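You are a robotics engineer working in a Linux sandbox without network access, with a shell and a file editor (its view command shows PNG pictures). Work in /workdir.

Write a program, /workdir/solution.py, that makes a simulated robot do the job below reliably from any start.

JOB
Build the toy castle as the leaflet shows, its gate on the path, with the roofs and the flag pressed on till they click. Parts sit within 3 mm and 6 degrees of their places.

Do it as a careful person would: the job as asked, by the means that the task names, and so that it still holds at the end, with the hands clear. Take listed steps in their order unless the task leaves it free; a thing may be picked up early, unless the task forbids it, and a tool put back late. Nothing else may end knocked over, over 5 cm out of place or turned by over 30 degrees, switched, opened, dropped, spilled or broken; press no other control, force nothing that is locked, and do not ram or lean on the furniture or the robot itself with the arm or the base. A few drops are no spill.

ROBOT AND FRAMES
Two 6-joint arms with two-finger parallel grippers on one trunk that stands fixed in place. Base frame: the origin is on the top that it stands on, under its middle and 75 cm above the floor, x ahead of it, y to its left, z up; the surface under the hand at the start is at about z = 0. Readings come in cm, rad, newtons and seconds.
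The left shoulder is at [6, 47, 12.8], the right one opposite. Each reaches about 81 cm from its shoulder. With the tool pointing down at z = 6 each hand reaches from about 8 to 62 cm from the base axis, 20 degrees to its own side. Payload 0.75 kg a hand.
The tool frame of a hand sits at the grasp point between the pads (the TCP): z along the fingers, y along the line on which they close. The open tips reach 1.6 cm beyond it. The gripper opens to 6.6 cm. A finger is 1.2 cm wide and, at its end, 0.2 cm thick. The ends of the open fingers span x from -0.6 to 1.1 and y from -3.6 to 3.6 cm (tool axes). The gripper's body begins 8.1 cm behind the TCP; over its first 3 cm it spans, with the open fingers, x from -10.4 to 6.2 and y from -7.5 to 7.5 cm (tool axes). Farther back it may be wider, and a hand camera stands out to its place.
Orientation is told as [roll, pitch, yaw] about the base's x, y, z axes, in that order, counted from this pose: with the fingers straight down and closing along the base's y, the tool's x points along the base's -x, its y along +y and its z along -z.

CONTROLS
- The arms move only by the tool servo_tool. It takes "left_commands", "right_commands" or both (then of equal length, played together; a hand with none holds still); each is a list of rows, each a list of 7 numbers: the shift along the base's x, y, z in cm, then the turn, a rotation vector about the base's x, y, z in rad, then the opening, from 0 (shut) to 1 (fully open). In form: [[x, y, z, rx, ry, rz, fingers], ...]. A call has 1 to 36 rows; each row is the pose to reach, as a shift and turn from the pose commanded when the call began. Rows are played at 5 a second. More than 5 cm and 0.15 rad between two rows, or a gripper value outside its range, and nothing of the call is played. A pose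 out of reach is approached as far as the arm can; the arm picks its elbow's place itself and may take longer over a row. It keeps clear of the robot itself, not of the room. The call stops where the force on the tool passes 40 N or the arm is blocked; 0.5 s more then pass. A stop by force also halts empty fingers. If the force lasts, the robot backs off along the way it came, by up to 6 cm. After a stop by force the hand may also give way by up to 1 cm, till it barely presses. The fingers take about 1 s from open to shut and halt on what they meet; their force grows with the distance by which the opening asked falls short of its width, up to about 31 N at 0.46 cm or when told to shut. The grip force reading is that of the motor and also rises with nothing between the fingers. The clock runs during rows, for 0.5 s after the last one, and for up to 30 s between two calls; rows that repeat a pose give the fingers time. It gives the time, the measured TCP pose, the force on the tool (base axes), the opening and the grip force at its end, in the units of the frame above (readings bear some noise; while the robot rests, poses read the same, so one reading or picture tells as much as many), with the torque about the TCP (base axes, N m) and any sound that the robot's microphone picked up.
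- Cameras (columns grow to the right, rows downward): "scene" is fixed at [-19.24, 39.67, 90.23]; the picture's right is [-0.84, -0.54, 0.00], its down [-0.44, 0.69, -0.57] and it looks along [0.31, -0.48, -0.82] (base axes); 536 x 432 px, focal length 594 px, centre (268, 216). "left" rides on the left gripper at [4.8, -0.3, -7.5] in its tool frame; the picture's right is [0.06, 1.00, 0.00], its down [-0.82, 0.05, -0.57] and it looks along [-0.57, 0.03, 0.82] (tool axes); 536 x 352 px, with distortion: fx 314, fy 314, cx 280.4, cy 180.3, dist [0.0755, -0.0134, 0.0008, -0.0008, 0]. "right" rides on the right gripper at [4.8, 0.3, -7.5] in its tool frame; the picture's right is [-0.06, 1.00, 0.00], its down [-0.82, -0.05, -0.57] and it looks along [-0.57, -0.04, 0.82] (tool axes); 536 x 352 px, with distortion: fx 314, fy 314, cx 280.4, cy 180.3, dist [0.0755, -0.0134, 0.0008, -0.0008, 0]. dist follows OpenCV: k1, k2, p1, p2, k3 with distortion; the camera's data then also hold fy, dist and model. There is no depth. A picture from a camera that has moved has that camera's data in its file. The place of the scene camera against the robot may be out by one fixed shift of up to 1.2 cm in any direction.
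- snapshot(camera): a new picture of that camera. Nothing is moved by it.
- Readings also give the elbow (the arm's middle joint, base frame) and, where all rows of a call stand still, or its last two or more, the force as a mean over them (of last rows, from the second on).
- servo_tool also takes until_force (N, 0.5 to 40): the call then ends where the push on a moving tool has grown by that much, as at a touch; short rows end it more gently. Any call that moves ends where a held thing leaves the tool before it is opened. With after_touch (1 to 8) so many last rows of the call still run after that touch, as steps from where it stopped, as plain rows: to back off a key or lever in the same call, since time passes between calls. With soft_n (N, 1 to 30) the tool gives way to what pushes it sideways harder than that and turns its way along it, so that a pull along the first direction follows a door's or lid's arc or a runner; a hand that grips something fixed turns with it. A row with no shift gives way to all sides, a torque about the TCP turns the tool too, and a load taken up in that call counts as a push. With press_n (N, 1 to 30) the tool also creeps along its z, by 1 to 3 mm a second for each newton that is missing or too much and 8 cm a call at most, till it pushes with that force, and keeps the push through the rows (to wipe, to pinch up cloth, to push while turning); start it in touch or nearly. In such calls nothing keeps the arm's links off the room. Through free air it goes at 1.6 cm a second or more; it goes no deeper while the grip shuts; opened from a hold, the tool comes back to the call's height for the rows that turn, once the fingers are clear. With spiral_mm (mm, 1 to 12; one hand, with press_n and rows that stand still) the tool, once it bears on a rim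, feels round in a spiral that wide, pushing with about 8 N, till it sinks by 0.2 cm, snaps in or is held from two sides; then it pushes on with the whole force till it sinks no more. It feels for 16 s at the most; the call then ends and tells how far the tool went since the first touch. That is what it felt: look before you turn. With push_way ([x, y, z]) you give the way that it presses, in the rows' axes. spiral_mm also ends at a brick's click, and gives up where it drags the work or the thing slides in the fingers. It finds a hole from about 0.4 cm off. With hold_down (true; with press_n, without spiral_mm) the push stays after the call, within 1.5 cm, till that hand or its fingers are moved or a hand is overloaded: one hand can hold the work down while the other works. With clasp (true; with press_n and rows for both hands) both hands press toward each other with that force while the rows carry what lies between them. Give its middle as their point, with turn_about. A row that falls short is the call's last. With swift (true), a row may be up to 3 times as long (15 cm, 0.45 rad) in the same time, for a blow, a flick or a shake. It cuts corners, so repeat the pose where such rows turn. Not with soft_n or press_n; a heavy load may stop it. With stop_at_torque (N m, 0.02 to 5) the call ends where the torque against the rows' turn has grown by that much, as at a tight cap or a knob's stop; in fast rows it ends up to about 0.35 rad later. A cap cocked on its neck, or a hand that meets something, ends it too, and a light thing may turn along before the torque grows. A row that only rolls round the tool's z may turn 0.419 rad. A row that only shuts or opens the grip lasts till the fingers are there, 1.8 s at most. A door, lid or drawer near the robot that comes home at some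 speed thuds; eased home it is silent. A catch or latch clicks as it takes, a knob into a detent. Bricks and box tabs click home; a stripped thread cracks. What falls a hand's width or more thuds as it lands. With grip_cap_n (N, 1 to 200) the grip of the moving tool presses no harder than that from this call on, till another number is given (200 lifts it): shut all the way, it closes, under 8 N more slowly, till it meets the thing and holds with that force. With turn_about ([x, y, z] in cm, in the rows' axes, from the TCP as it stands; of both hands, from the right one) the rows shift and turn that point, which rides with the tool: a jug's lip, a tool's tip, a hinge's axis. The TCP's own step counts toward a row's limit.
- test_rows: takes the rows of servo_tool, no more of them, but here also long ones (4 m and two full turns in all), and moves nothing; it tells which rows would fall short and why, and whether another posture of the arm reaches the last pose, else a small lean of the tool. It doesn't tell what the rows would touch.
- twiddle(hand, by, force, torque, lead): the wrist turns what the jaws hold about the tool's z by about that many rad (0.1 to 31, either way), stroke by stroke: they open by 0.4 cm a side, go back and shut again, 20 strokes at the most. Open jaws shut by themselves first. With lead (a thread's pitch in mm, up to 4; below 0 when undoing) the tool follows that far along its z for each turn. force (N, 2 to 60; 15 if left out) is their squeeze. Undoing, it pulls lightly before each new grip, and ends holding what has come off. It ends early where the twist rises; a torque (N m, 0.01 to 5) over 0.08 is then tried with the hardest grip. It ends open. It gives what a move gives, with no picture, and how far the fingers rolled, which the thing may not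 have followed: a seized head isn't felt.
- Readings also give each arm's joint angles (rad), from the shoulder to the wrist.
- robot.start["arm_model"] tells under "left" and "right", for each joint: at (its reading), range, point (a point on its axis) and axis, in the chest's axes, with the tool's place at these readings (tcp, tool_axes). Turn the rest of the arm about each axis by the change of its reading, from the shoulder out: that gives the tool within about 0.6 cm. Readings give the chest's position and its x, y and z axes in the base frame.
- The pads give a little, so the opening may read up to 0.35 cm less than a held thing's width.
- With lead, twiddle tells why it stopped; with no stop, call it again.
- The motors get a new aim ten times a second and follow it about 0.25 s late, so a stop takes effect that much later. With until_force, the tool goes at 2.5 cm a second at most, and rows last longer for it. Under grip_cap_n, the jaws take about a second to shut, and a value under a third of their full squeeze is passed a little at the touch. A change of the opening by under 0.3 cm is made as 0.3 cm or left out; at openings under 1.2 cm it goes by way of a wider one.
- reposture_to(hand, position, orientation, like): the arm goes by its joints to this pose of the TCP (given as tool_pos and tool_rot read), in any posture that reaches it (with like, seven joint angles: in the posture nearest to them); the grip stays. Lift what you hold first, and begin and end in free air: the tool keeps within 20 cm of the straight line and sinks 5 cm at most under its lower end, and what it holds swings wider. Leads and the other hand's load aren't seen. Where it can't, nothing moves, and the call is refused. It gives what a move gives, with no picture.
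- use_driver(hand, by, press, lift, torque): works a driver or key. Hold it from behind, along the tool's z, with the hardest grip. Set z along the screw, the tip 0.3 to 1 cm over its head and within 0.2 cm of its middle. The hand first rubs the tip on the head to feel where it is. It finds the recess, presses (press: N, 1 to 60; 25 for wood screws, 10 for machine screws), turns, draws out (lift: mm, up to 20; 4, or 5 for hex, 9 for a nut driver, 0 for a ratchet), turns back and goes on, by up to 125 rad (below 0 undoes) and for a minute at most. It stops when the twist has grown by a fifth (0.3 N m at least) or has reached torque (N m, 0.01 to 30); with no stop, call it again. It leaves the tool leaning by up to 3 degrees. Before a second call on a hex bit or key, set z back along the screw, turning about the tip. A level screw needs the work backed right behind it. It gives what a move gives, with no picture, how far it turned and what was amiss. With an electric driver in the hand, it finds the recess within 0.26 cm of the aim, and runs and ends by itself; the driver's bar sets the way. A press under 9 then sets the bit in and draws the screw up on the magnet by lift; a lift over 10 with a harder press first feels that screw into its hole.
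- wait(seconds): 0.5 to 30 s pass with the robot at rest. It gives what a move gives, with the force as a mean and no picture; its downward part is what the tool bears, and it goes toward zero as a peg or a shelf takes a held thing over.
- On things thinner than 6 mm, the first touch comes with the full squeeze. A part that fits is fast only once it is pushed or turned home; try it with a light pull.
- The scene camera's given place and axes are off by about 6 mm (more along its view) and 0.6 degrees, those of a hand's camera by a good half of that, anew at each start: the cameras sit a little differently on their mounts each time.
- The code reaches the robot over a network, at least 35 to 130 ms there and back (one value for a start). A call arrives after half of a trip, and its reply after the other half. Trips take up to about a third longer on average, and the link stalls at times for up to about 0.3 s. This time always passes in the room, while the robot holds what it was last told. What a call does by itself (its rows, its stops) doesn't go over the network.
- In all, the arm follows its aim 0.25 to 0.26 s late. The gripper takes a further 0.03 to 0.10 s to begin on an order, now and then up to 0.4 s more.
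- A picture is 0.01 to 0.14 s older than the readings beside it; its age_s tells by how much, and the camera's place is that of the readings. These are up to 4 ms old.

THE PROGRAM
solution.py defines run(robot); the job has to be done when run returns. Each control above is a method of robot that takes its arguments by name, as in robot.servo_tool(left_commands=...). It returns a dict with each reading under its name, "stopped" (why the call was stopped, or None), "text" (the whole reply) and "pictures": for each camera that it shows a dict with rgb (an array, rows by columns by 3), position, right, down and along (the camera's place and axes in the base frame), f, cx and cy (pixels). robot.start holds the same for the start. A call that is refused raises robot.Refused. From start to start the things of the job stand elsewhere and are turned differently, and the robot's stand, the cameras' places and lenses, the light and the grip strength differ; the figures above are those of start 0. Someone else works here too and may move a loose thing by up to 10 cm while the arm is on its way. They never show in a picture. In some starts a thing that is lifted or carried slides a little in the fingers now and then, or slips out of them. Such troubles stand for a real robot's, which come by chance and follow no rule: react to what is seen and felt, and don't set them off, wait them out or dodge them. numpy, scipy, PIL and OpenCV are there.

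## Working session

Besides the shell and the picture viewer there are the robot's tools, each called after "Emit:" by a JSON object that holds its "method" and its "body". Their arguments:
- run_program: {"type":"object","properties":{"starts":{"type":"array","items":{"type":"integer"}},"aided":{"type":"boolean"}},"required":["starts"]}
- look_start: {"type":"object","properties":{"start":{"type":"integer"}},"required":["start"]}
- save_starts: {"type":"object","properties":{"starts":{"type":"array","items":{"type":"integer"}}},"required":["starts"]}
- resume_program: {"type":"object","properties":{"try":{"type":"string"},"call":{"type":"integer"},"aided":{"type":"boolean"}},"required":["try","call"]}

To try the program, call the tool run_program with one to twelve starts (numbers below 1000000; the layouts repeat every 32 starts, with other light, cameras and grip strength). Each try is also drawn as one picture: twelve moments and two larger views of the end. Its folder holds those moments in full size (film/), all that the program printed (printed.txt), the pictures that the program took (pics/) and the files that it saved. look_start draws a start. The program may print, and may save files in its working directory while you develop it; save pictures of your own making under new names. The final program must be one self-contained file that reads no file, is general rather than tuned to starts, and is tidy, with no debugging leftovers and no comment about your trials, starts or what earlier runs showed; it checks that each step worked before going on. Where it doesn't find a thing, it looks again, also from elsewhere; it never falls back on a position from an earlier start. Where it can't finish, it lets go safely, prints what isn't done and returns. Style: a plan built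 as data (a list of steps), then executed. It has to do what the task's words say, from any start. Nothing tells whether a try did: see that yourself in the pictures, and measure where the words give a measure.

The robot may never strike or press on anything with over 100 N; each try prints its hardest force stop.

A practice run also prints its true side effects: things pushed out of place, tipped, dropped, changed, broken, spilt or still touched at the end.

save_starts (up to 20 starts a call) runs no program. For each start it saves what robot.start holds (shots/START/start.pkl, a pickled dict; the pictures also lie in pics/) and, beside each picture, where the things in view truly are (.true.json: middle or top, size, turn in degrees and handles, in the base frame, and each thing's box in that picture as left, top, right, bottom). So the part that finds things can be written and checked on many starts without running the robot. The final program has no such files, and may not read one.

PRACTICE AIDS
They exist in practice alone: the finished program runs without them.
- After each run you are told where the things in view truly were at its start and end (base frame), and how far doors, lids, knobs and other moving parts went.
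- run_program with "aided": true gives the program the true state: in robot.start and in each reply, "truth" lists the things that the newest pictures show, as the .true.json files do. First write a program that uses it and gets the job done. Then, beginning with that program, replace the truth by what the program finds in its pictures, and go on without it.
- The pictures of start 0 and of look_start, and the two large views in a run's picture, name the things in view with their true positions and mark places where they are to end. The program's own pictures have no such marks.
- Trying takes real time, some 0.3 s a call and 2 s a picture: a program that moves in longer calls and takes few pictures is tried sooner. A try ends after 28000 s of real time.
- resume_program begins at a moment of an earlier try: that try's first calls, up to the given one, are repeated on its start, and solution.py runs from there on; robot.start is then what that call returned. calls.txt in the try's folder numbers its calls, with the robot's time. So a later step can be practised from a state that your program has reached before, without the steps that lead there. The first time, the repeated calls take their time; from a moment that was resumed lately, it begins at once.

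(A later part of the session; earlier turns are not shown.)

```bash
cd /workdir; cat src/50_view.py src/60_room.py src/65_parts.py
```

```text
# ---------------------------------------------------------------- pictures

def camera_pose(picture):
    return squared(frame(picture["position"], picture["right"], picture["down"], picture["along"]))


def trust(shift, turn, axes=np.eye(3)):
    """The weight of a pose that is known to these spreads, told in axes that are turned so from its own."""
    weights = 1 / np.r_[np.broadcast_to(shift, 3), np.broadcast_to(turn, 3)] ** 2
    turned = np.kron(np.eye(2), axes[:3, :3])
    return turned.T @ np.diag(weights) @ turned


class Thing(Node):
    def __init__(self, name, shape, local, parent=None):
        super().__init__(local, parent)
        self.name, self.shape = name, shape


class Lens:
    """A camera's picture geometry, once the picture is freed of distortion."""

    def __init__(self, picture):
        self.f, self.centre = picture["f"], np.array([picture["cx"], picture["cy"]]) - 0.5
        self.size = np.array(picture["rgb"].shape[1::-1])
        given, plain = (np.array([[self.f, 0, self.centre[0]], [0, fy, self.centre[1]], [0, 0, 1]])
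                        for fy in (picture.get("fy", self.f), self.f))
        self.maps = cv2.initUndistortRectifyMap(given, np.array(picture.get("dist", np.zeros(5))), None, plain,
                                                tuple(self.size), cv2.CV_32FC1)
        self.filled = cv2.remap(np.ones(self.size[::-1], np.uint8), *self.maps, cv2.INTER_NEAREST)

    def project(self, points):
        """Pixels of points that are told in the camera's frame."""
        return points[..., :2] / np.maximum(points[..., 2:], 0.3) * self.f + self.centre

    def pick(self, image, pixels):
        u, v = np.moveaxis(np.clip(np.round(pixels).astype(int), 0, self.size - 1), -1, 0)
        return image[..., v, u]

    def silhouette(self, solids):
        """A mask of these solids, whose poses are told in the camera's frame."""
        mask = np.zeros(self.size[::-1], np.uint8)
        for corners in (apply(T, piece) for solid, T in solids for piece in solid.pieces):
            if corners[:, 2].max() > 0.6:
                corners = clipped(corners, -Z, -0.5) if corners[:, 2].min() < 0.5 else corners
                cv2.fillConvexPoly(mask, cv2.convexHull(np.round(self.project(corners)).astype(np.int32)), 1)
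        return mask

    def past_fingers(self, eye, width):
        """A mask of the pixels that the hand's own fingers leave free."""
        fingers = self.silhouette([(solid, inv(eye) @ T) for solid, T in gripper(width)[:2]])
        return cv2.erode(self.filled & ~fingers, np.ones((9, 9), np.uint8), borderValue=0)


class Sight:
    """What a hand's camera has in view from one pose of the hand."""

    def __init__(self, arm, hand, valid, screens):
        self.arm, self.hand, self.valid, self.screens = arm, hand, valid, screens
        self.lens, self.camera = arm.lens, Node(arm.eye, hand)

    def shows(self, pixels):
        return self.lens.pick(self.valid, pixels) > 0

    def pixels(self, points):
        return self.lens.project(apply(inv(self.camera.pose), points))

    def rays(self, pixels):
        flat = (np.asarray(pixels, float) - self.lens.centre) / self.lens.f
        return unit(np.concatenate([flat, np.ones_like(flat[..., :1])], axis=-1)) @ self.camera.pose[:3, :3].T

    def unhidden(self, points, screens):
        """Tells for points in the room whether the camera sees them past these solids."""
        camera = self.camera.pose
        seen = apply(inv(camera), points)
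        free = (seen[:, 2] > 1) & self.shows(self.lens.project(seen))
        for solid, T in self.screens + screens:
            back = inv(T)
            free[free] = ~solid.hides(apply(back, camera[:3, 3]), apply(back, points[free]), 0.0)
        return free

    def visible(self, shape, T, screens=()):
        """Which edge points of a shape at this pose are to be seen."""
        eye = apply(inv(T), self.camera.pose[:3, 3])
        toward = unit(eye - shape.points)
        one, other = (toward * shape.one).sum(1), (toward * shape.other).sum(1)
        keep = (np.maximum(one, other) > 0) & (~shape.rounded | (one * other < 0))
        keep &= np.abs((toward * shape.ways).sum(1)) < 0.98
        keep[keep] = self.unhidden(apply(T, shape.points[keep]), list(screens))
        keep[keep] = ~shape.solid.hides(eye, shape.points[keep])
        return np.flatnonzero(keep)

    def edges(self, shape, T, which):
        """The points in the camera's frame, their pixels and the edges' normals in the picture."""
        T = inv(self.camera.pose) @ T
        points = apply(T, shape.points[which])
        pixels = self.lens.project(points)
        along = unit(self.lens.project(points + 0.01 * shape.ways[which] @ T[:3, :3].T) - pixels)
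        return points, pixels, along[:, ::-1] * (-1, 1)

    def slopes(self, thing, points, normals, nodes):
        """How far a thing's edges move across themselves in the picture when these nodes move."""
        depth = points[:, 2:]
        slope = np.hstack([normals, -(normals * points[:, :2]).sum(1, keepdims=True) / depth]) * self.lens.f / depth
        rows = np.zeros((len(points), len(nodes), 6))
        for sign, end in ((1, thing), (-1, self.camera)):
            for node in end.lineage():
                if node in nodes:
                    T = inv(node.pose) @ self.camera.pose
                    push = sign * slope @ T[:3, :3].T
                    rows[:, nodes.index(node)] += np.hstack([push, cross(apply(T, points), push)])
        return rows.reshape(len(points), -1)


class View(Sight):
    """A picture of a hand's camera."""

    def __init__(self, picture, arm, others=()):
        super().__init__(arm, arm.hand, arm.lens.past_fingers(arm.eye, arm.width),
                         [solid for other in others for solid in other.solids()])
        self.q = arm.q
        self.rgb = cv2.remap(picture["rgb"], *self.lens.maps, cv2.INTER_CUBIC, borderMode=cv2.BORDER_REPLICATE)
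        self.smooth = cv2.GaussianBlur(self.rgb.astype(np.float32), (0, 0), 0.6)
        steps = np.linalg.norm(self.smooth[::4, 2::4] - self.smooth[::4, :-2:4], axis=2)
        self.grain = max(1.5, float(np.median(steps)))

    def nearest_edge(self, pixels, normals, blur):
        """How far along each normal the likeliest edge lies, and its weight."""
        reach = int(2.5 * blur + 3)
        steps = np.arange(-reach, reach + 1.0)
        across = pixels[:, None] + steps[:, None] * normals[:, None]
        profile = 0
        for aside in (-1.5, 0, 1.5):
            at = (across + aside * (normals[:, None, ::-1] * (1, -1))).astype(np.float32)
            profile = profile + cv2.remap(self.smooth, at, None, cv2.INTER_LINEAR, borderMode=cv2.BORDER_REPLICATE) / 3
        slope = np.linalg.norm(profile[:, 2:] - profile[:, :-2], axis=2)
        before, peak, after = slope[:, :-2], slope[:, 1:-1], slope[:, 2:]
        off = steps[2:-2] + np.clip(0.5 * (before - after) / np.minimum(before - 2 * peak + after, -1e-6), -0.5, 0.5)
        peak = peak * (peak >= before) * (peak > after) * (peak > 1.7 * self.grain) * self.shows(across[:, 2:-2])
        best = (np.minimum(peak, 40) ** 0.5 * np.exp(-0.3 * (off / blur) ** 2)).argmax(axis=1)[:, None]
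        off, peak = np.take_along_axis(off, best, 1)[:, 0], np.take_along_axis(peak, best, 1)[:, 0]
        return off, np.minimum(peak / 24, 1)

    @cached_property
    def ridges(self):
        """For each of eight directions, how clear an edge across it is near each pixel."""
        soft = cv2.GaussianBlur(self.smooth, (0, 0), 0.8)
        across, down = cv2.Sobel(soft, -1, 1, 0) / 4, cv2.Sobel(soft, -1, 0, 1) / 4
        slopes = [np.linalg.norm(across * np.cos(a) + down * np.sin(a), axis=2) for a in np.arange(8) * PI / 8]
        clear = [np.clip((slopes[k] - 1.5 * slopes[k - 4] - 0.5 * self.grain) / 8, 0, 1) * self.valid for k in range(8)]
        return np.array([cv2.GaussianBlur(cv2.dilate((255 * c).astype(np.uint8), np.ones((3, 3))), (0, 0), 1.2)
                         for c in clear])

    def scan(self, shape, T, shifts, screens=()):
        """How well a shape lies on edges when it is shifted from this pose by each of these shifts."""
        which = self.visible(shape, T, screens)
        which = which[::1 + len(which) // 150]
        points, _, normals = self.edges(shape, T, which)
        kinds = np.round(np.arctan2(normals[:, 1], normals[:, 0]) * 8 / PI).astype(int) % 8
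        pixels = self.lens.project(points + (shifts @ self.camera.pose[:3, :3])[:, None])
        u, v = np.moveaxis(np.clip(np.round(pixels).astype(int), 0, self.lens.size - 1), -1, 0)
        return self.ridges[kinds, v, u].sum(axis=1) / 255 / (len(which) + 12)


def lattice(reach, step):
    """Level shifts within a circle."""
    line = np.arange(-int(reach / step), int(reach / step) + 1) * step
    shifts = np.array([(x, y, 0) for x in line for y in line])
    return shifts[np.linalg.norm(shifts, axis=1) <= reach]


@dataclass
class Match:
    """How well a thing's edges lie on those of a picture."""
    count: int = 0
    hits: int = 0

    @property
    def share(self):
        return self.hits / (self.count + 3)


def solids_of(things, but=None):
    return [(thing.shape.solid, thing.pose) for thing in things if thing is not but]


def fit(pairs, loose, things=(), blurs=(3, 2, 1.4, 1, 0.7)):
    """Moves the loose nodes, each held by its weight, until each pair's thing lies on the edges of its view.

    Gives a match for each pair and the weight with which the nodes are then known.
    """
    nodes = list(loose)
    began = [inv(node.local) for node in nodes]
    prior = block_diag(*loose.values())
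    for stage, blur in enumerate(blurs):
        if stage % 2 == 0:
            seen = [view.visible(thing.shape, thing.pose, solids_of(things, thing)) for view, thing in pairs]
        for _ in range(2):
            weight, matches = prior.copy(), []
            pull = -prior @ np.concatenate([twist(T @ node.local) for T, node in zip(began, nodes)])
            for (view, thing), which in zip(pairs, seen):
                matches.append(Match(len(which)))
                if len(which) < 4:
                    continue
                points, pixels, normals = view.edges(thing.shape, thing.pose, which)
                off, strength = view.nearest_edge(pixels, normals, blur)
                matches[-1].hits = int(((strength > 0) & (np.abs(off) < 1)).sum())
                rows = view.slopes(thing, points, normals, nodes)
                share = strength / (1 + (off / blur) ** 2) ** 2 / (2 * blur ** 2)
                weight += rows.T @ (rows * share[:, None])
                pull += rows.T @ (share * off)
            for node, step in zip(nodes, np.linalg.solve(weight, pull).reshape(-1, 6)):
                node.local = node.local @ untwist(step)
    return matches, weight


# ---------------------------------------------------------------- moving about the room

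TABLE = Solid([box(-80, 120, -120, 120, -50, 0)])
POLE = Solid([np.vstack([ring(5.5, 0, 12), ring(5.5, 100, 12) - (15, 0, 0)])])
MARGIN = 2.0
LEVERS = np.array([45.0, 45.0, 35.0, 20.0, 22.0, 9.0])
GAZE = np.array([-0.42, 0.0, 0.907])


def tilted(yaw, lean=0.0, toward=0.0):
    """The tool pointing down, turned by yaw, its wrist then leant toward that bearing."""
    return pose(turn=lean * np.array([-np.sin(toward), np.cos(toward), 0])) @ placed(yaw=yaw) @ spin("y", PI)


class Room:
    """The arms and the things, and ways between them."""

    def __init__(self, robot):
        self.robot = robot
        self.arms = [Arm(robot, side) for side in ("left", "right")]
        self.things, self.unseen = [], []
        self.random = np.random.default_rng(0)

    def other(self, arm):
        return self.arms[arm is self.arms[0]]

    def obstacles(self, arm, but=(), alone=False):
        """What this arm must not touch; alone, the other arm is taken to have made way."""
        things = [t for t in self.things if t is not arm.held and t not in but]
        others = self.other(arm).solids()
        return ([(TABLE, np.eye(4)), (POLE, np.eye(4))] + arm.solids()[:1] + others[:1 if alone else None]
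                + [(t.shape.bulk, t.pose) for t in things] + self.unseen)

    def clear(self, arm, q, obstacles, enough=MARGIN):
        """How far the arm, with what it holds, is from the obstacles at each of these joint angles."""
        _, _, wrists, _, tools = arm.chain.links(q + arm.offsets)
        movers = hand_clouds(tools, arm.width) + [(FOREARM_CLOUD, wrists)]
        if arm.held:
            movers.append((arm.held.shape.cloud, tools @ arm.held.local))
        return clearance(movers, obstacles, enough)

    def usable(self, arm, poses, obstacles, margin=MARGIN):
        """The joint angles for these poses of the tool, and which of them are in reach and free."""
        q = arm.joints(poses)
        good = arm.chain.room(q) > 0.03
        if good.any():
            good[good] = self.clear(arm, q[good], obstacles, margin) >= margin
        return q, good

    def route(self, arm, goal):
        """Joint angles that lead freely to the goal, or None."""
        obstacles = self.obstacles(arm)
        ends = np.array([arm.q, goal])
        tips = arm.tool(ends)[:, :3, 3]
        at_ends = self.clear(arm, ends, obstacles) - 0.15
        least_room = min(0.0, arm.chain.room(ends).min() - 0.01)

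        def free(a, b):
            q = np.linspace(a, b, 2 + int(np.abs(a - b) @ LEVERS / 2.5))
            if arm.chain.room(q).min() < least_room:
                return False
            away = np.linalg.norm(arm.tool(q)[:, None, :3, 3] - tips, axis=2)
            need = np.minimum(MARGIN, (at_ends + 0.2 * away).min(axis=1))
            return (self.clear(arm, q, obstacles) >= need).all()

        if free(*ends):
            return [goal]
        raised = [end + up * np.array([0, -1, fold, 0, 0.5, 0]) for end in ends
                  for up, fold in ((0.12, 0), (0.3, 0.3), (0.55, 0.5), (0.8, 0.9))]
        mixed = ends[0] + self.random.uniform(-0.1, 1.1, (60, 6)) * (ends[1] - ends[0])
        mixed += self.random.normal((0, -0.4, 0.15, 0, 0, 0), (0.15, 0.3, 0.3, 0.2, 0.3, 0.3), (60, 6))
        stops = np.vstack([raised, mixed])
        stops[:, 4] = np.clip(stops[:, 4], 0.3, 2.0)
        stops = stops[arm.chain.room(stops) > 0]
        stops = np.vstack([ends, stops[self.clear(arm, stops, obstacles) >= MARGIN]])
        lengths = np.linalg.norm((stops[:, None] - stops) * LEVERS, axis=2) + 3
        lengths[0, 1] = lengths[1, 0] = np.inf
        checked = set()
        for _ in range(300):
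            distance, before = dijkstra(lengths, indices=0, return_predecessors=True)
            if not np.isfinite(distance[1]):
                break
            way = [1]
            while way[0] != 0:
                way.insert(0, before[way[0]])
            for i, j in zip(way, way[1:]):
                if (i, j) not in checked and not free(stops[i], stops[j]):
                    lengths[i, j] = lengths[j, i] = np.inf
                    break
                checked.add((i, j))
            else:
                return list(stops[way[1:]])
        return None

    def travel(self, arm, goal):
        """Takes the arm to these joint angles; the other arm makes way if it has to."""
        other = self.other(arm)
        path = self.route(arm, goal) if self.clear(arm, goal[None], other.solids())[0] >= MARGIN else None
        if path is None:
            if not other.held:
                self.park(other)
            path = self.route(arm, goal)
        if path is None:
            raise Trouble(f"no free way for the {arm.side} arm")
        if not arm.follow(path):
            raise Trouble(f"the {arm.side} arm was stopped on its way: {arm.reply['stopped']}")

    def park(self, arm):
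        """Folds the arm up at its own side."""
        goal = np.array([0.15 * arm.chain.inward, -0.45, 1.85, 0, 1.55, 0])
        if np.abs(arm.q - goal).max() > 0.1:
            path = self.route(arm, goal)
            if path is None or not arm.follow(path):
                raise Trouble(f"the {arm.side} arm cannot make way")

    def look(self, arm):
        return arm.look([self.other(arm)])

    def gazes(self, arm, point, near, far, most_lean, count):
        """Poses of the tool, drawn by lot, from which the camera has this point in plain view."""
        poses = []
        for yaw, lean, toward, distance in self.random.uniform((-PI, 0, -PI, near), (PI, most_lean, PI, far), (count, 4)):
            T = tilted(yaw, lean, toward)
            poses.append(shifted(T, point - apply(T, arm.eye[:3, 3] + distance * GAZE)))
        return np.array(poses)

    def best_gaze(self, arm, poses, things, loose, worth, count=40):
        """Of these poses, the joint angles from which a look at the things leaves the least doubt.

        loose holds the weights with which nodes are known so far; worth(spread) tells what doubt their
        spread means.
        """
        q, good = self.usable(arm, poses, self.obstacles(arm), MARGIN + 0.7)
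        valid, screens = arm.lens.past_fingers(arm.eye, arm.width), self.other(arm).solids()
        best = (np.inf, None)
        for k in np.flatnonzero(good)[:count]:
            sight = Sight(arm, Node(poses[k]), valid, screens)
            weight = block_diag(*loose.values(), trust(0.15, 0.006))
            for thing in things:
                which = sight.visible(thing.shape, thing.pose, solids_of(self.things, thing))
                points, _, normals = sight.edges(thing.shape, thing.pose, which)
                rows = sight.slopes(thing, points, normals, [*loose, sight.hand]) if len(which) else weight[:0]
                weight = weight + rows.T @ rows / 2
            doubt = worth(np.linalg.inv(weight)) * (1 + np.abs(q[k] - arm.q).max() / 12)
            best = min(best, (doubt, q[k]), key=lambda entry: entry[0])
        return best[1]

    def telling_postures(self, arm, point, count):
        """Postures that look at a point in ways that tell the most about the arm's errors, in a short order."""
        poses = self.gazes(arm, point, 22, 30, 0.75, 500)
        q, good = self.usable(arm, poses, self.obstacles(arm, alone=True), 3.5)
        q = q[good & (poses[:, 2, :3] @ GAZE < -0.7) & (np.abs(q[:, 3]) < 1.2)]
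        effects = [np.hstack([arm.chain.jacobian(one), adjoint(arm.eye)]) for one in q]
        gains = np.array([effect.T @ STANCE @ effect for effect in effects])
        known, chosen = np.diag(1 / np.square(JOINT_SPREAD + EYE_SPREAD)), []
        for _ in range(min(count, len(q))):
            best = int(np.argmax(np.linalg.slogdet(known + gains)[1]))
            known, gains[best] = known + gains[best], 0
            chosen.append(q[best])
        order = [arm.q]
        while chosen:
            order.append(chosen.pop(int(np.argmin([np.abs(one - order[-1]).max() for one in chosen]))))
        return order[1:]


# ---------------------------------------------------------------- kinds of parts and their grips

TIP = 1.6


@dataclass
class Pinch:
    """Two opposite spots of a part; depths tell how far the fingertips may reach past them."""
    point: tuple
    axis: np.ndarray
    width: float
    cost: float = 0.0
    depths: tuple = (0.8,)


class Grips:
    """The poses of the tool, in a part's frame, in which the fingers hold it."""

    def __init__(self, shape, pinches):
        rows = []
        for pinch in pinches:
            down = -Z if abs(pinch.axis[2]) < 0.9 else Y
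            for angle, flip, depth in itertools.product(np.arange(0, 360, 15) * DEG, (-1, 1), pinch.depths):
                y, z = flip * pinch.axis, pose(turn=angle * pinch.axis)[:3, :3] @ down
                tool = frame(pinch.point, cross(y, z), y, z) @ pose((-PAD[0], 0, depth - TIP))
                rows.append((tool, pinch.width, pinch.cost + pinch.depths[0] - depth))
        tools, widths, costs = map(np.array, zip(*rows))
        free = clearance(hand_clouds(tools, widths + 0.7), [(shape.bulk, np.eye(4))], 0.1) > 0.03
        self.tools, self.widths, self.costs = tools[free], widths[free], costs[free]
        self.spans = np.minimum(self.widths + 1.7, WIDEST)


class Kind:
    """A kind of part: how it looks, in how many turns it fits, and where it can be held."""

    def __init__(self, name, shape, turns, pinches):
        self.name, self.shape, self.pinches = name, shape, pinches
        self.twins = [placed(yaw=2 * PI * k / turns) for k in range(turns)]

    @cached_property
    def grips(self):
        return Grips(self.shape, self.pinches)


def tower_kind(name, height, windows):
    return Kind(name, tower_shape(height, windows), 1, [
        Pinch((0, 0, z), axis, 4.4, cost + 0.3 * (abs(axis[1]) < 0.9))
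        for axis in ring(1, 0, 6, PI / 6)[:3] for z, cost in ((height - 1.6, 0.0), (2.2, 1.0))])


def roof_kind(name, shape):
    return Kind(name, shape, 6, [Pinch((0, 0, 0.5), axis, 5.2, 0.0, (0.3, 0.1)) for axis in ring(1, 0, 6, PI / 6)[:3]])


KINDS = {kind.name: kind for kind in (
    tower_kind("tall tower", 10.4, [4.3, 7.35]),
    tower_kind("short tower", 7.8, [4.3]),
    Kind("wall", wall_shape(), 2,
         [Pinch((x, 0, 3.7), Y, 0.6, 0.15 * abs(x)) for x in (-3.8, -1.7, 0, 1.7, 3.8)]
         + [Pinch((x, 0, 2.65), Z, 5.3, 0.5, (0.8, 0.15)) for x in (-3.4, 0, 3.4)]),
    Kind("gate", gate_shape(), 2,
         [Pinch((x, 0, 4.8), Y, 1.6, 0.15 * abs(x)) for x in (-1.7, 0, 1.7)]
         + [Pinch((x, 0, 3.5), Y, 0.6, 1.0, (0.5,)) for x in (-4.0, 4.0)]
         + [Pinch((x, 0, 2.9), Z, 5.8, 0.5, (0.6,)) for x in (-1.9, 1.9)]),
    Kind("portcullis", portcullis_shape(), 2,
         [Pinch((0, 0, z), Y, 0.3, cost, (0.6,)) for z, cost in ((6.6, 0.0), (3.6, 1.0))]
         + [Pinch((0, 0, z), X, 3.4, 1.0, (0.6, 0.05)) for z in (6.6, 2.5)]),
    roof_kind("dark roof", roof_shape("dark", top=4.9, crown=0.09)),
    roof_kind("red roof", roof_shape("red", top=4.2, crown=0.56, pin=0.21)),
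    Kind("flag", flag_shape(), 1,
         [Pinch((0, 0, 0.6), axis, 1.3, 0.2, (0.5, 0.3)) for axis in (X, Y)]
         + [Pinch((0, 0, 2.2), axis, 0.48, 0.0, (0.5, 0.25)) for axis in (X, Y)]
         + [Pinch((0, 0, 4.4), Y, 0.48, 1.0, (0.5,))]))}
```

```bash
cd /workdir; cat dev/mk.sh dev/lib.py dev/util.py dev/exbase.py dev/ex8.py dev/ex9.py dev/t17.py dev/plot.py dev/grid.py
```

```text
#!/bin/bash
cd /workdir; cat src/*.py dev/util.py dev/exbase.py "$@" > solution.py; python3 -m py_compile solution.py
# dev loader: all of src + helpers
import glob,pickle,sys,time,json,os,copy
for f in sorted(glob.glob('/workdir/src/*.py')): exec(compile(open(f).read(),f,'exec'))
exec(compile(open('/workdir/dev/util.py').read(),'util.py','exec'))
import pickle,time,sys,os,copy
np.set_printoptions(precision=3,suppress=True,linewidth=200)
def draw(view,things,S=3,crop=None,size=400,allthings=None,pad=8,gamma=1):
    im=cv2.resize(view.rgb,None,fx=S,fy=S,interpolation=cv2.INTER_CUBIC)[:,:,::-1].copy(); U=[]
    if gamma!=1: im=((im/255.)**gamma*255).astype(np.uint8)
    for th in things:
        w=view.visible(th.shape,th.pose,solids_of(allthings or things,th))
        if len(w)<1: continue
        p,uv,n=view.edges(th.shape,th.pose,w); d,st=view.nearest_edge(uv,n,.7)
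        if crop is not None and th in crop: U.append(uv)
        for u,dd,o in zip(uv,d,st):
            cv2.circle(im,tuple(np.round(((u+.5)*S-.5)*8).astype(int)),9,(255,255,0) if o>0 and abs(dd)<1 else (255,0,255),-1,cv2.LINE_AA,3)
    if U:
        U=np.vstack(U); c=(U.min(0)+U.max(0))/2*S; r=(np.ptp(U,axis=0).max()/2+pad)*S
        im=cv2.warpAffine(im,np.array([[size/2/r,0,size/2-c[0]*size/2/r],[0,size/2/r,size/2-c[1]*size/2/r]]),(size,size),flags=cv2.INTER_AREA)
    elif crop is not None: im=np.zeros((size,size,3),np.uint8)
    else: im=cv2.resize(im,None,fx=size/im.shape[1],fy=size/im.shape[1],interpolation=cv2.INTER_AREA)
    return im[::-1,::-1].copy()
def montage(ims,nc,out='/workdir/view/a.png'):
    ims=list(ims)
    while len(ims)%nc: ims.append(ims[0]*0)
    cv2.imwrite(out,np.vstack([np.hstack(ims[i:i+nc]) for i in range(0,len(ims),nc)]))
def truth_pose(t):
    c=t['centre']; T=placed(c[0],c[1],t['foot_top_z'][0],t['yaw']*DEG)
    if t['name']=='castle base': T=T@placed(0,-1.85)
    return T
def six(T): return np.r_[T[:3,3],rotvec(T)/DEG].round(2)

if 'run_path' in __name__:
    _log=open('log.txt','w',buffering=1); _print=print
    def print(*a,**k): _print(*a,**k,file=_log)
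SH={'castle base':base_shape(),'short tower':tower_shape(7.8,[4.3]),'tall tower':tower_shape(10.4,[4.3,7.35]),'castle wall':wall_shape(),'gate wall':gate_shape(),
    'portcullis':portcullis_shape(),'red roof':roof_shape('red',top=4.2,crown=.56,pin=.21),'dark roof':roof_shape('dark',top=4.9,crown=.09),'slotted board':board_shape(),'toy flag':flag_shape(),
    'leaflet':Shape('white',[np.array([(x,y,z) for x in(-21,21) for y,z in((-9.65,0),(9.65,0),(9.65,26.5))])],spacing=2)}
STATE='/workdir/dev/state/'
def from_truth(room,truth):
    for t in truth:
        n=t['name']
        if n=='tower roof': n='dark roof'
        room.things.append(Thing(n,SH[n],truth_pose(t)))
    room.base=[t for t in room.things if t.name=='castle base'][0]
def coarse(view,th,reach,step,turns=(0,),things=()):
    best=(-1,None); sh=lattice(reach,step); T=th.pose
    for a in turns:
        Ta=shifted(placed(yaw=a)@shifted(T,-T[:3,3]),T[:3,3]); s=view.scan(th.shape,Ta,sh,solids_of(things,th))
        if s.max()>best[0]: best=(s.max(),shifted(Ta,sh[s.argmax()]))
    th.put(best[1],th.parent); return best[0]
def do_calibrate(room,n=8):
    base=room.base; S=[]; ims=[]
    for a in room.arms: a.follow([a.q+[0,-.2,0,0,.1,0]])
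    for a in room.arms:
        room.park(room.other(a))
        for k,q in enumerate(room.telling_postures(a,base.pose[:3,3],n)):
            room.travel(a,q); v=room.look(a); T=base.local; base.local=T.copy()
            s=coarse(v,base,5 if k<3 else 1.5,.25,np.arange(-2,3)*.04 if k<3 else (0,),room.things)
            m,w=fit([(v,base)],{base:trust(2,.1)},room.things,blurs=(6,4,3,2,1.4,1,.7))
            S.append(Sighting(a,v.q,inv(v.camera.pose)@base.pose,w)); ims.append(draw(v,[base],2,[base],200,room.things)); base.local=T
            if m[0].share<.5: S.pop(); print('bad',m); continue
            chi=calibrate(room.arms,base,S); print(a.side,k,round(s,2),m,round(chi[-1],1),a.reply['time'])
    print(chi,[a.offsets for a in room.arms]); montage(ims,8,'cal.png'); room.sightings=S
def _mod():
    import types; m=types.ModuleType('<run_path>'); m.__dict__.update(globals()); sys.modules['<run_path>']=m
def save(room,name='state.pkl'):
    _mod()
    r=room.robot; room.robot=None
    for a in room.arms: a.robot=None
    pickle.dump(room,open(name,'wb')); room.robot=r
    for a in room.arms: a.robot=r
def load(robot,name):
    _mod()
    room=pickle.load(open(name,'rb')); room.robot=robot
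    for a in room.arms: a.robot=robot
    return room
R7=13/np.sqrt(3); SOCK=[placed(*p[:2],.5,np.arctan2(-p[1],-p[0])) for p in ring(R7,0,3,PI/2)]
def mid(a,b): d=b[:3,3]-a[:3,3]; m=(a[:3,3]+b[:3,3])/2; return placed(m[0],m[1],1.33,np.arctan2(d[1],d[0]))
def rate(room,arm,tools,spans,ways,obstacles):
    q=np.array([arm.joints(shifted(tools,w)) for w in ways]); rm=arm.chain.room(q).min(0); ok=(rm>0.03)&(tools[:,2,2]<-.15)
    c=np.full(len(tools),-1.)
    if ok.any():
        P=np.concatenate([shifted(tools,w)[ok] for w in ways]); c[ok]=clearance(hand_clouds(P,np.tile(spans[ok],len(ways))),obstacles,1).reshape(len(ways),-1).min(0)
    return np.where(c>0.05,np.arccos(-tools[:,2,2].clip(-1,1))**2*1.5+np.maximum(.25-rm,0)*4+np.maximum(.5-c,0),np.inf)
def direct(room,th,k,G,lift,sides=('left','right')):
    g=k.grips; best=(np.inf,)
    for a in room.arms:
        if a.side not in sides: continue
        ob=room.obstacles(a,[th],True); P=th.pose@g.tools; pk=rate(room,a,P,g.spans,[0*Z,-4*P[:,:3,2],4*Z],ob)
        for tw in k.twins:
            c=pk+g.costs+2*rate(room,a,G@tw@g.tools,g.widths+1,[0*Z,lift*Z/2,lift*Z],ob)
            if c.min()<best[0]: best=(c.min(),a,int(c.argmin()),tw)
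    return best
IMS=[]
def show(a,tag,T=None):
    r=a.reply; ex={k:v for k,v in r.items() if k not in KEYS and 'mean force' not in k and 'allow' not in k and v is not None}
    print(f'{tag:12s} t{r["time"]:.0f}', six(inv(T)@a.held.pose) if T is not None and a.held else six(a.hand.pose)[:3],'F',a.force,'w',a.width,r[a.side+'_grasp_force'],ex or '')
KEYS={'stopped','text','time','chest position','chest axes','pictures','truth'}|{s+k for s in('left','right') for k in('_tool_pos','_tool_rot','_wrist_force','_moment','_width','_grasp_force','_joint angles','_elbow')}
def pick(room,a,th,k,i,lift=5):
    g=k.grips; a.jaws(WIDEST); T=th.pose@g.tools[i]
    P=np.array([T@pose((x,0,-z)) for x,z in((4,10),(3,12),(2,8),(4,14),(0,10),(0,14),(0,7))]); q,ok=room.usable(a,P,room.obstacles(a,alone=True))
    room.travel(a,q[ok][0]); v=room.look(a); T0=th.pose; s=coarse(v,th,1.5,.15,(0,),room.things)
    m,w=fit([(v,th)],{th:trust((1,1,.1),(.01,.01,.1))},room.things); print('found',th.name,round(s,2),m,six(inv(T0)@th.pose)); IMS.append(draw(v,[th],3,[th],400,room.things))
    T=th.pose@g.tools[i]; a.jaws(g.spans[i]); a.slide(T@pose((0,0,-3.5)),3); a.nudge(T@pose((0,0,-2.5))); a.nudge(T); show(a,'at'); print(six(inv(T)@a.hand.pose))
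    a.jaws(0); show(a,'shut'); th.put(th.pose,a.hand); a.held=th; a.slide(shifted(a.hand.pose,lift*Z)); show(a,'lifted')
    th.local=inv(g.tools[i])
    inhand(room,a)
def inhand(room,a):
    th=a.held; v=room.look(a); T0=th.local; m,w=fit([(v,th)],{th:trust((.3,.1,.3),(.03,.1,.03),th.local)},room.things,blurs=(8,6,4,3,2,1.4,1,.7))
    print('in hand',m,six(th.local@inv(T0)),np.sqrt(np.diag(np.linalg.inv(w)))); IMS.append(draw(v,[th],3,[th],400,room.things)); return v
def observe(room,a,targets,point,move=True):
    o=room.other(a); th=a.held; base=room.base
    def loose(): return {th:trust((.3,.1,.3),(.03,.1,.03),th.local),base:trust(.3,.01)}
    if move:
        def worth(S):
            D=np.hstack([np.eye(6),-adjoint(inv(th.pose)@base.pose),np.zeros((6,6))]); return np.sqrt(np.diag(D@S@D.T)@np.square([1,1,.3,2,2,3]))
        L={th:trust(.06,.006),base:trust(.08,.004)}
        q=room.best_gaze(o,room.gazes(o,point,16,27,1.2,600),[th]+targets,L,worth); room.travel(o,q)
    vo=room.look(o); va=room.look(a); T0,B0=th.local,base.local
    m,w=fit([(v,t) for v in(vo,va) for t in [th]+targets],{**loose(),vo.hand:trust(.3,.01)},room.things,blurs=(4,3,2,1.4,1,.7))
    print('observe',[(x.hits,x.count) for x in m],'grip',six(th.local@inv(T0)),'base',six(inv(B0)@base.local))
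    IMS.append(draw(vo,[th]+targets,3,[th],400,room.things,30)); im=draw(va,[th]+targets,3,None,400,room.things); IMS.append(np.vstack([im,np.zeros((400-len(im),400,3),np.uint8)]))
def tool_for(a,T): return T@inv(a.held.local)
def foot(a): return a.held.local[:3,3]
def release(room,a,parent,back=7):
    th=a.held; th.put(th.pose,parent); a.held=None; a.jaws(min(a.width+1.6,WIDEST)); show(a,'opened'); a.slide(a.hand.pose@pose((0,0,-back)))
def run(robot):
    room=Room(robot); from_truth(room,robot.start['truth']); do_calibrate(room); room.park(room.arms[1])
    th=[t for t in room.things if t.name=='tall tower'][0]; k=KINDS['tall tower']; G=SOCK[0]
    c,a,i,tw=direct(room,th,k,room.base.pose@G,2.3); print(c,a.side,six(k.grips.tools[i]))
    pick(room,a,th,k,i)
    H=lambda z,d=np.eye(4):tool_for(a,shifted(room.base.pose@G@d,z*Z))
    room.travel(a,a.joints(H(4.5))); a.nudge(H(2.5)); a.nudge(H(1.6)); print(a.q)
    observe(room,a,[room.base],(room.base.pose@G)[:3,3]+1*Z)
    for d in (placed(),placed(.1),placed(0,.12),placed(.2),placed(0,.3),placed(yaw=.07)):
        print('OFFSET',six(d)); a.nudge(H(1.3,d)); ok=a.settle(H(1.3,d),foot(a),.04); show(a,f'settled {ok}',room.base.pose@G)
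        for z in (.9,.5,.1,-.3):
            a.slide(H(z,d)); show(a,f'  z {z}',room.base.pose@G)
        a.slide(H(1.6,d)); observe(room,a,[room.base],None,False)
    a.settle(H(1.3),foot(a),.04); a.slide(H(-.3)); show(a,'in',room.base.pose@G)
    for dx in (.5,1,0):
        a.slide(H(0,placed(dx))); show(a,f'push {dx}',room.base.pose@G); observe(room,a,[room.base],None,False)
    release(room,a,room.base)
    montage(IMS[:8],4,'a.png'); save(room)
def run(robot):
    room=Room(robot); a=room.arms[0]; a.follow([a.q+[0,-.2,0,0,.1,0]]); room.park(room.arms[1]); R=[]
    q0=a.joints(shifted(tilted(-1.,.3,PI/2),[27,2,17])); room.travel(a,q0); print(q0)
    a.send([a.chain.tool(q0+a.lag(q0,0))]*2); c0=q0+a.lag(q0,0)
    for j in range(6):
        st=[.0012,.004,.002,.001,.001,.0015][j]
        for v in list(range(1,13))+list(range(11,-13,-1))+[-8,-4,0]:
            c=c0.copy(); c[j]+=v*st; a.send([a.chain.tool(c)]*2); R.append((j,c-c0,a.q-q0,a.reply['time']))
    pickle.dump(R,open('R.pkl','wb'))
exec(open('/workdir/dev/lib.py').read()); exec(open('/workdir/dev/exbase.py').read())
class R: pass
for k in KINDS.values(): print(k.name,len(k.grips.tools))
def truth_of(st):
    out=[]
    for f in glob.glob(f'shots/{st}/pics/*.true.json'):
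        for t in json.load(open(f))['things']:
            if not any(t['name']==u['name'] and t['centre']==u['centre'] for u in out): out.append(t)
    return out
def rate(room,arm,tools,spans,ways,obstacles):
    q=np.array([arm.joints(shifted(tools,w)) for w in ways]); rm=arm.chain.room(q).min(0); ok=(rm>0.02)&(tools[:,2,2]<-.15)
    c=np.full(len(tools),-1.)
    if ok.any():
        P=np.concatenate([shifted(tools,w)[ok] for w in ways]); c[ok]=clearance(hand_clouds(P,np.tile(spans[ok],len(ways))),obstacles,1).reshape(len(ways),-1).min(0)
    return c>0.05
R7=13/np.sqrt(3); S=[placed(*p[:2],.5,np.arctan2(-p[1],-p[0])) for p in ring(R7,0,3,PI/2)]
def mid(a,b): d=b[:3,3]-a[:3,3]; m=(a[:3,3]+b[:3,3])/2; return placed(m[0],m[1],1.33,np.arctan2(d[1],d[0]))
PL=[('tall tower',S[0],2.3),('short tower',S[1],2.3),('short tower',S[2],2.3),('wall',mid(S[0],S[1]),10.3),('wall',mid(S[0],S[2]),10.3),('gate',mid(S[1],S[2]),7.8),('portcullis',mid(S[1],S[2]),6.8),
    ('dark roof',S[1]@placed(z=7),2.3),('dark roof',S[2]@placed(z=7),2.3),('red roof',S[0]@placed(z=9.6),2.3),('flag',S[0]@placed(z=13.8),2)]
NM={'castle wall':'wall','gate wall':'gate','toy flag':'flag','dark roof':'roof'}
for st in range(32):
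    r=R(); r.start=pickle.load(open(f'shots/{st}/start.pkl','rb')); room=Room(r)
    try: from_truth(room,truth_of(st))
    except IndexError: print(st,'no base'); continue
    line=f'{st:2d} {room.base.pose[:2,3].round(0)} '; used=[]; src=[t for t in room.things if t.name not in('castle base','leaflet','slotted board')]
    for name,T,lift in PL:
        k=KINDS[name]; g=k.grips; G=room.base.pose@T
        c=[t for t in src if t not in used and (NM.get(t.name,t.name)==name or NM.get(t.name)=='roof' and 'roof' in name)]
        th=c[0] if c else None; used.append(th); s=''
        pl={a.side:np.any([rate(room,a,G@tw@g.tools,g.widths+1.0,[0*Z,lift*Z/2,lift*Z],room.obstacles(a,[th],True)) for tw in k.twins],0) for a in room.arms}
        if th is None or name=='flag' or name=='gate' and st in(8,9,13,19): s='?'
        else:
            pk={}
            for a in room.arms:
                P=th.pose@g.tools; pk[a.side]=rate(room,a,P,g.spans,[0*Z,-4*P[:,:3,2],4*Z],room.obstacles(a,[th],True))
            s=''.join(x[0].upper() for x in pk if (pk[x]&pl[x]).any())
            if not s: s='('+''.join(x[0] for x in pk if pk[x].any())+'>'+''.join(x[0] for x in pl if pl[x].any())+')'
        if s=='?': s+=''.join(x[0] for x in pl if pl[x].any())
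        line+=f'{s:7s}'
        if th in room.things: room.things.remove(th)
        room.things.append(Thing(name,k.shape,G))
    print(line)
import numpy as np,cv2
def plot(series,size=(400,300),title=''):
    im=np.full((size[1],size[0],3),255,np.uint8); P=np.vstack([np.column_stack(s[:2]) for s in series]); lo,hi=P.min(0),P.max(0); sp=np.maximum(hi-lo,1e-9)
    f=lambda p:np.round(((p-lo)/sp*[1,-1]+[0,1])*(np.array(size)-50)+[35,25]).astype(np.int32)
    for s,c in zip(series,[(200,0,0),(0,0,220),(0,150,0),(0,0,0),(200,0,200),(0,150,200)]*5):
        Q=f(np.column_stack(s[:2])); cv2.polylines(im,[Q],False,c,1,cv2.LINE_AA)
        for q in Q: cv2.circle(im,tuple(map(int,q)),2,c,-1)
    for t,p in((title,(40,14)),(f'{hi[1]:.1f}',(0,28)),(f'{lo[1]:.1f}',(0,size[1]-25)),(f'{lo[0]:.1f}',(30,size[1]-6)),(f'{hi[0]:.1f}',(size[0]-45,size[1]-6))): cv2.putText(im,t,p,0,.4,(0,0,0),1,cv2.LINE_AA)
    return im
import sys,cv2,numpy as np
out=sys.argv[1]; nc=int(sys.argv[2]); sc=float(sys.argv[3]); fs=sys.argv[4:]
ims=[]
for f in fs:
    im=cv2.imread(f)
    if im.shape[0]==352: im=im[::-1,::-1].copy()
    im=cv2.resize(im,None,fx=sc,fy=sc,interpolation=cv2.INTER_CUBIC if sc>1 else cv2.INTER_AREA)
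    cv2.putText(im,f.split('/')[-1][:-4],(3,14),0,0.5,(0,255,255),1)
    ims.append(im)
h=max(i.shape[0] for i in ims); w=max(i.shape[1] for i in ims)
ims=[cv2.copyMakeBorder(i,0,h-i.shape[0],0,w-i.shape[1],0) for i in ims]
while len(ims)%nc: ims.append(ims[0]*0)
cv2.imwrite(out,np.vstack([np.hstack(ims[i:i+nc]) for i in range(0,len(ims),nc)]))
```

```bash
cd /workdir; ls start0/pics view runs; python3 dev/grid.py view/a.png 3 1.0 start0/pics/000_scene.png start0/pics/000_left.png start0/pics/000_right.png; cat shots/0/pics/000_scene.true.json | head -c 3000
```

```text
runs:
002_start1
004_start0
005_start0
006_start0
007_start0
008_start0
008_start25
008_start4
009_start25
010_start0
011_start0
012_start2
013_start5
014_start5
014_start7

start0/pics:
000_left.json
000_left.png
000_right.json
000_right.png
000_scene.json
000_scene.png

view:
a.png
b.png
m0.png
m1.png
m2.png
{"time_s": 0.0, "things": [{"name": "castle base", "centre": [26.9, -5.2, 0.7], "size": [19.4, 18.7, 1.3], "yaw": 169.0, "tilt": 0, "foot_top_z": [0.0, 1.3], "box": [122, 176, 230, 270]}, {"name": "short tower", "centre": [33.3, 12.7, 3.9], "size": [5.1, 4.4, 7.8], "yaw": -153.0, "tilt": 0, "foot_top_z": [0.0, 7.8], "box": [70, 232, 111, 279]}, {"name": "short tower", "centre": [38.5, 38.5, 3.9], "size": [5.1, 4.4, 7.8], "yaw": 137.0, "tilt": 0, "foot_top_z": [0.0, 7.8]}, {"name": "tall tower", "centre": [9.3, 2.7, 5.2], "size": [5.1, 4.4, 10.4], "yaw": -165.0, "tilt": 0, "foot_top_z": [0.0, 10.4], "box": [226, 246, 258, 303]}, {"name": "castle wall", "centre": [28.7, -27.1, 3.6], "size": [9.6, 0.6, 5.3], "yaw": -86.0, "tilt": 0, "foot_top_z": [0.9, 6.2], "box": [232, 100, 259, 147]}, {"name": "castle wall", "centre": [33.7, -26.8, 3.6], "size": [9.6, 0.6, 5.3], "yaw": -86.0, "tilt": 0, "foot_top_z":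 [0.9, 6.2], "box": [210, 92, 238, 138]}, {"name": "gate wall", "centre": [9.9, -22.4, 2.9], "size": [9.6, 1.6, 5.8], "yaw": 79.0, "tilt": 0, "foot_top_z": [0.0, 5.8], "box": [297, 160, 334, 204]}, {"name": "portcullis", "centre": [38.3, -36.8, 4.6], "size": [3.4, 0.3, 7.4], "yaw": -86.0, "tilt": 2, "foot_top_z": [0.9, 8.3], "box": [228, 54, 238, 90]}, {"name": "tower roof", "centre": [46.0, 26.9, 2.5], "size": [6.0, 5.2, 4.9], "yaw": 130.0, "tilt": 0, "foot_top_z": [0.0, 4.9]}, {"name": "tower roof", "centre": [19.9, 16.3, 2.5], "size": [6.0, 5.2, 4.9], "yaw": 117.0, "tilt": 0, "foot_top_z": [0.0, 4.9], "box": [125, 303, 161, 339]}, {"name": "tower roof", "centre": [27.4, 27.6, 2.5], "size": [6.0, 5.2, 4.9], "yaw": -93.0, "tilt": 0, "foot_top_z": [0.0, 4.9], "box": [41, 336, 80, 371]}, {"name": "toy flag", "centre": [26.6, -39.3, 0.9], "size": [3.6, 1.3, 5.4], "yaw": -105.0, "tilt": 104, "foot_top_z": [-0.8, 2.6], "box": [272, 90, 297, 111]}, {"name": "leaflet", "centre": [54.9, -13.1, 13.3], "size": [42.0, 19.3, 26.5], "yaw": -86.0, "tilt": 0, "foot_top_z": [0.0, 26.5], "box": [0, 0, 196, 218]}, {"name": "slotted board", "centre": [34.0, -30.7, 1.2], "size": [20.2, 15.0, 2.3], "yaw": -86.0, "tilt": 0, "foot_top_z": [0.0, 2.3], "box": [178, 71, 288, 160]}]}
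```

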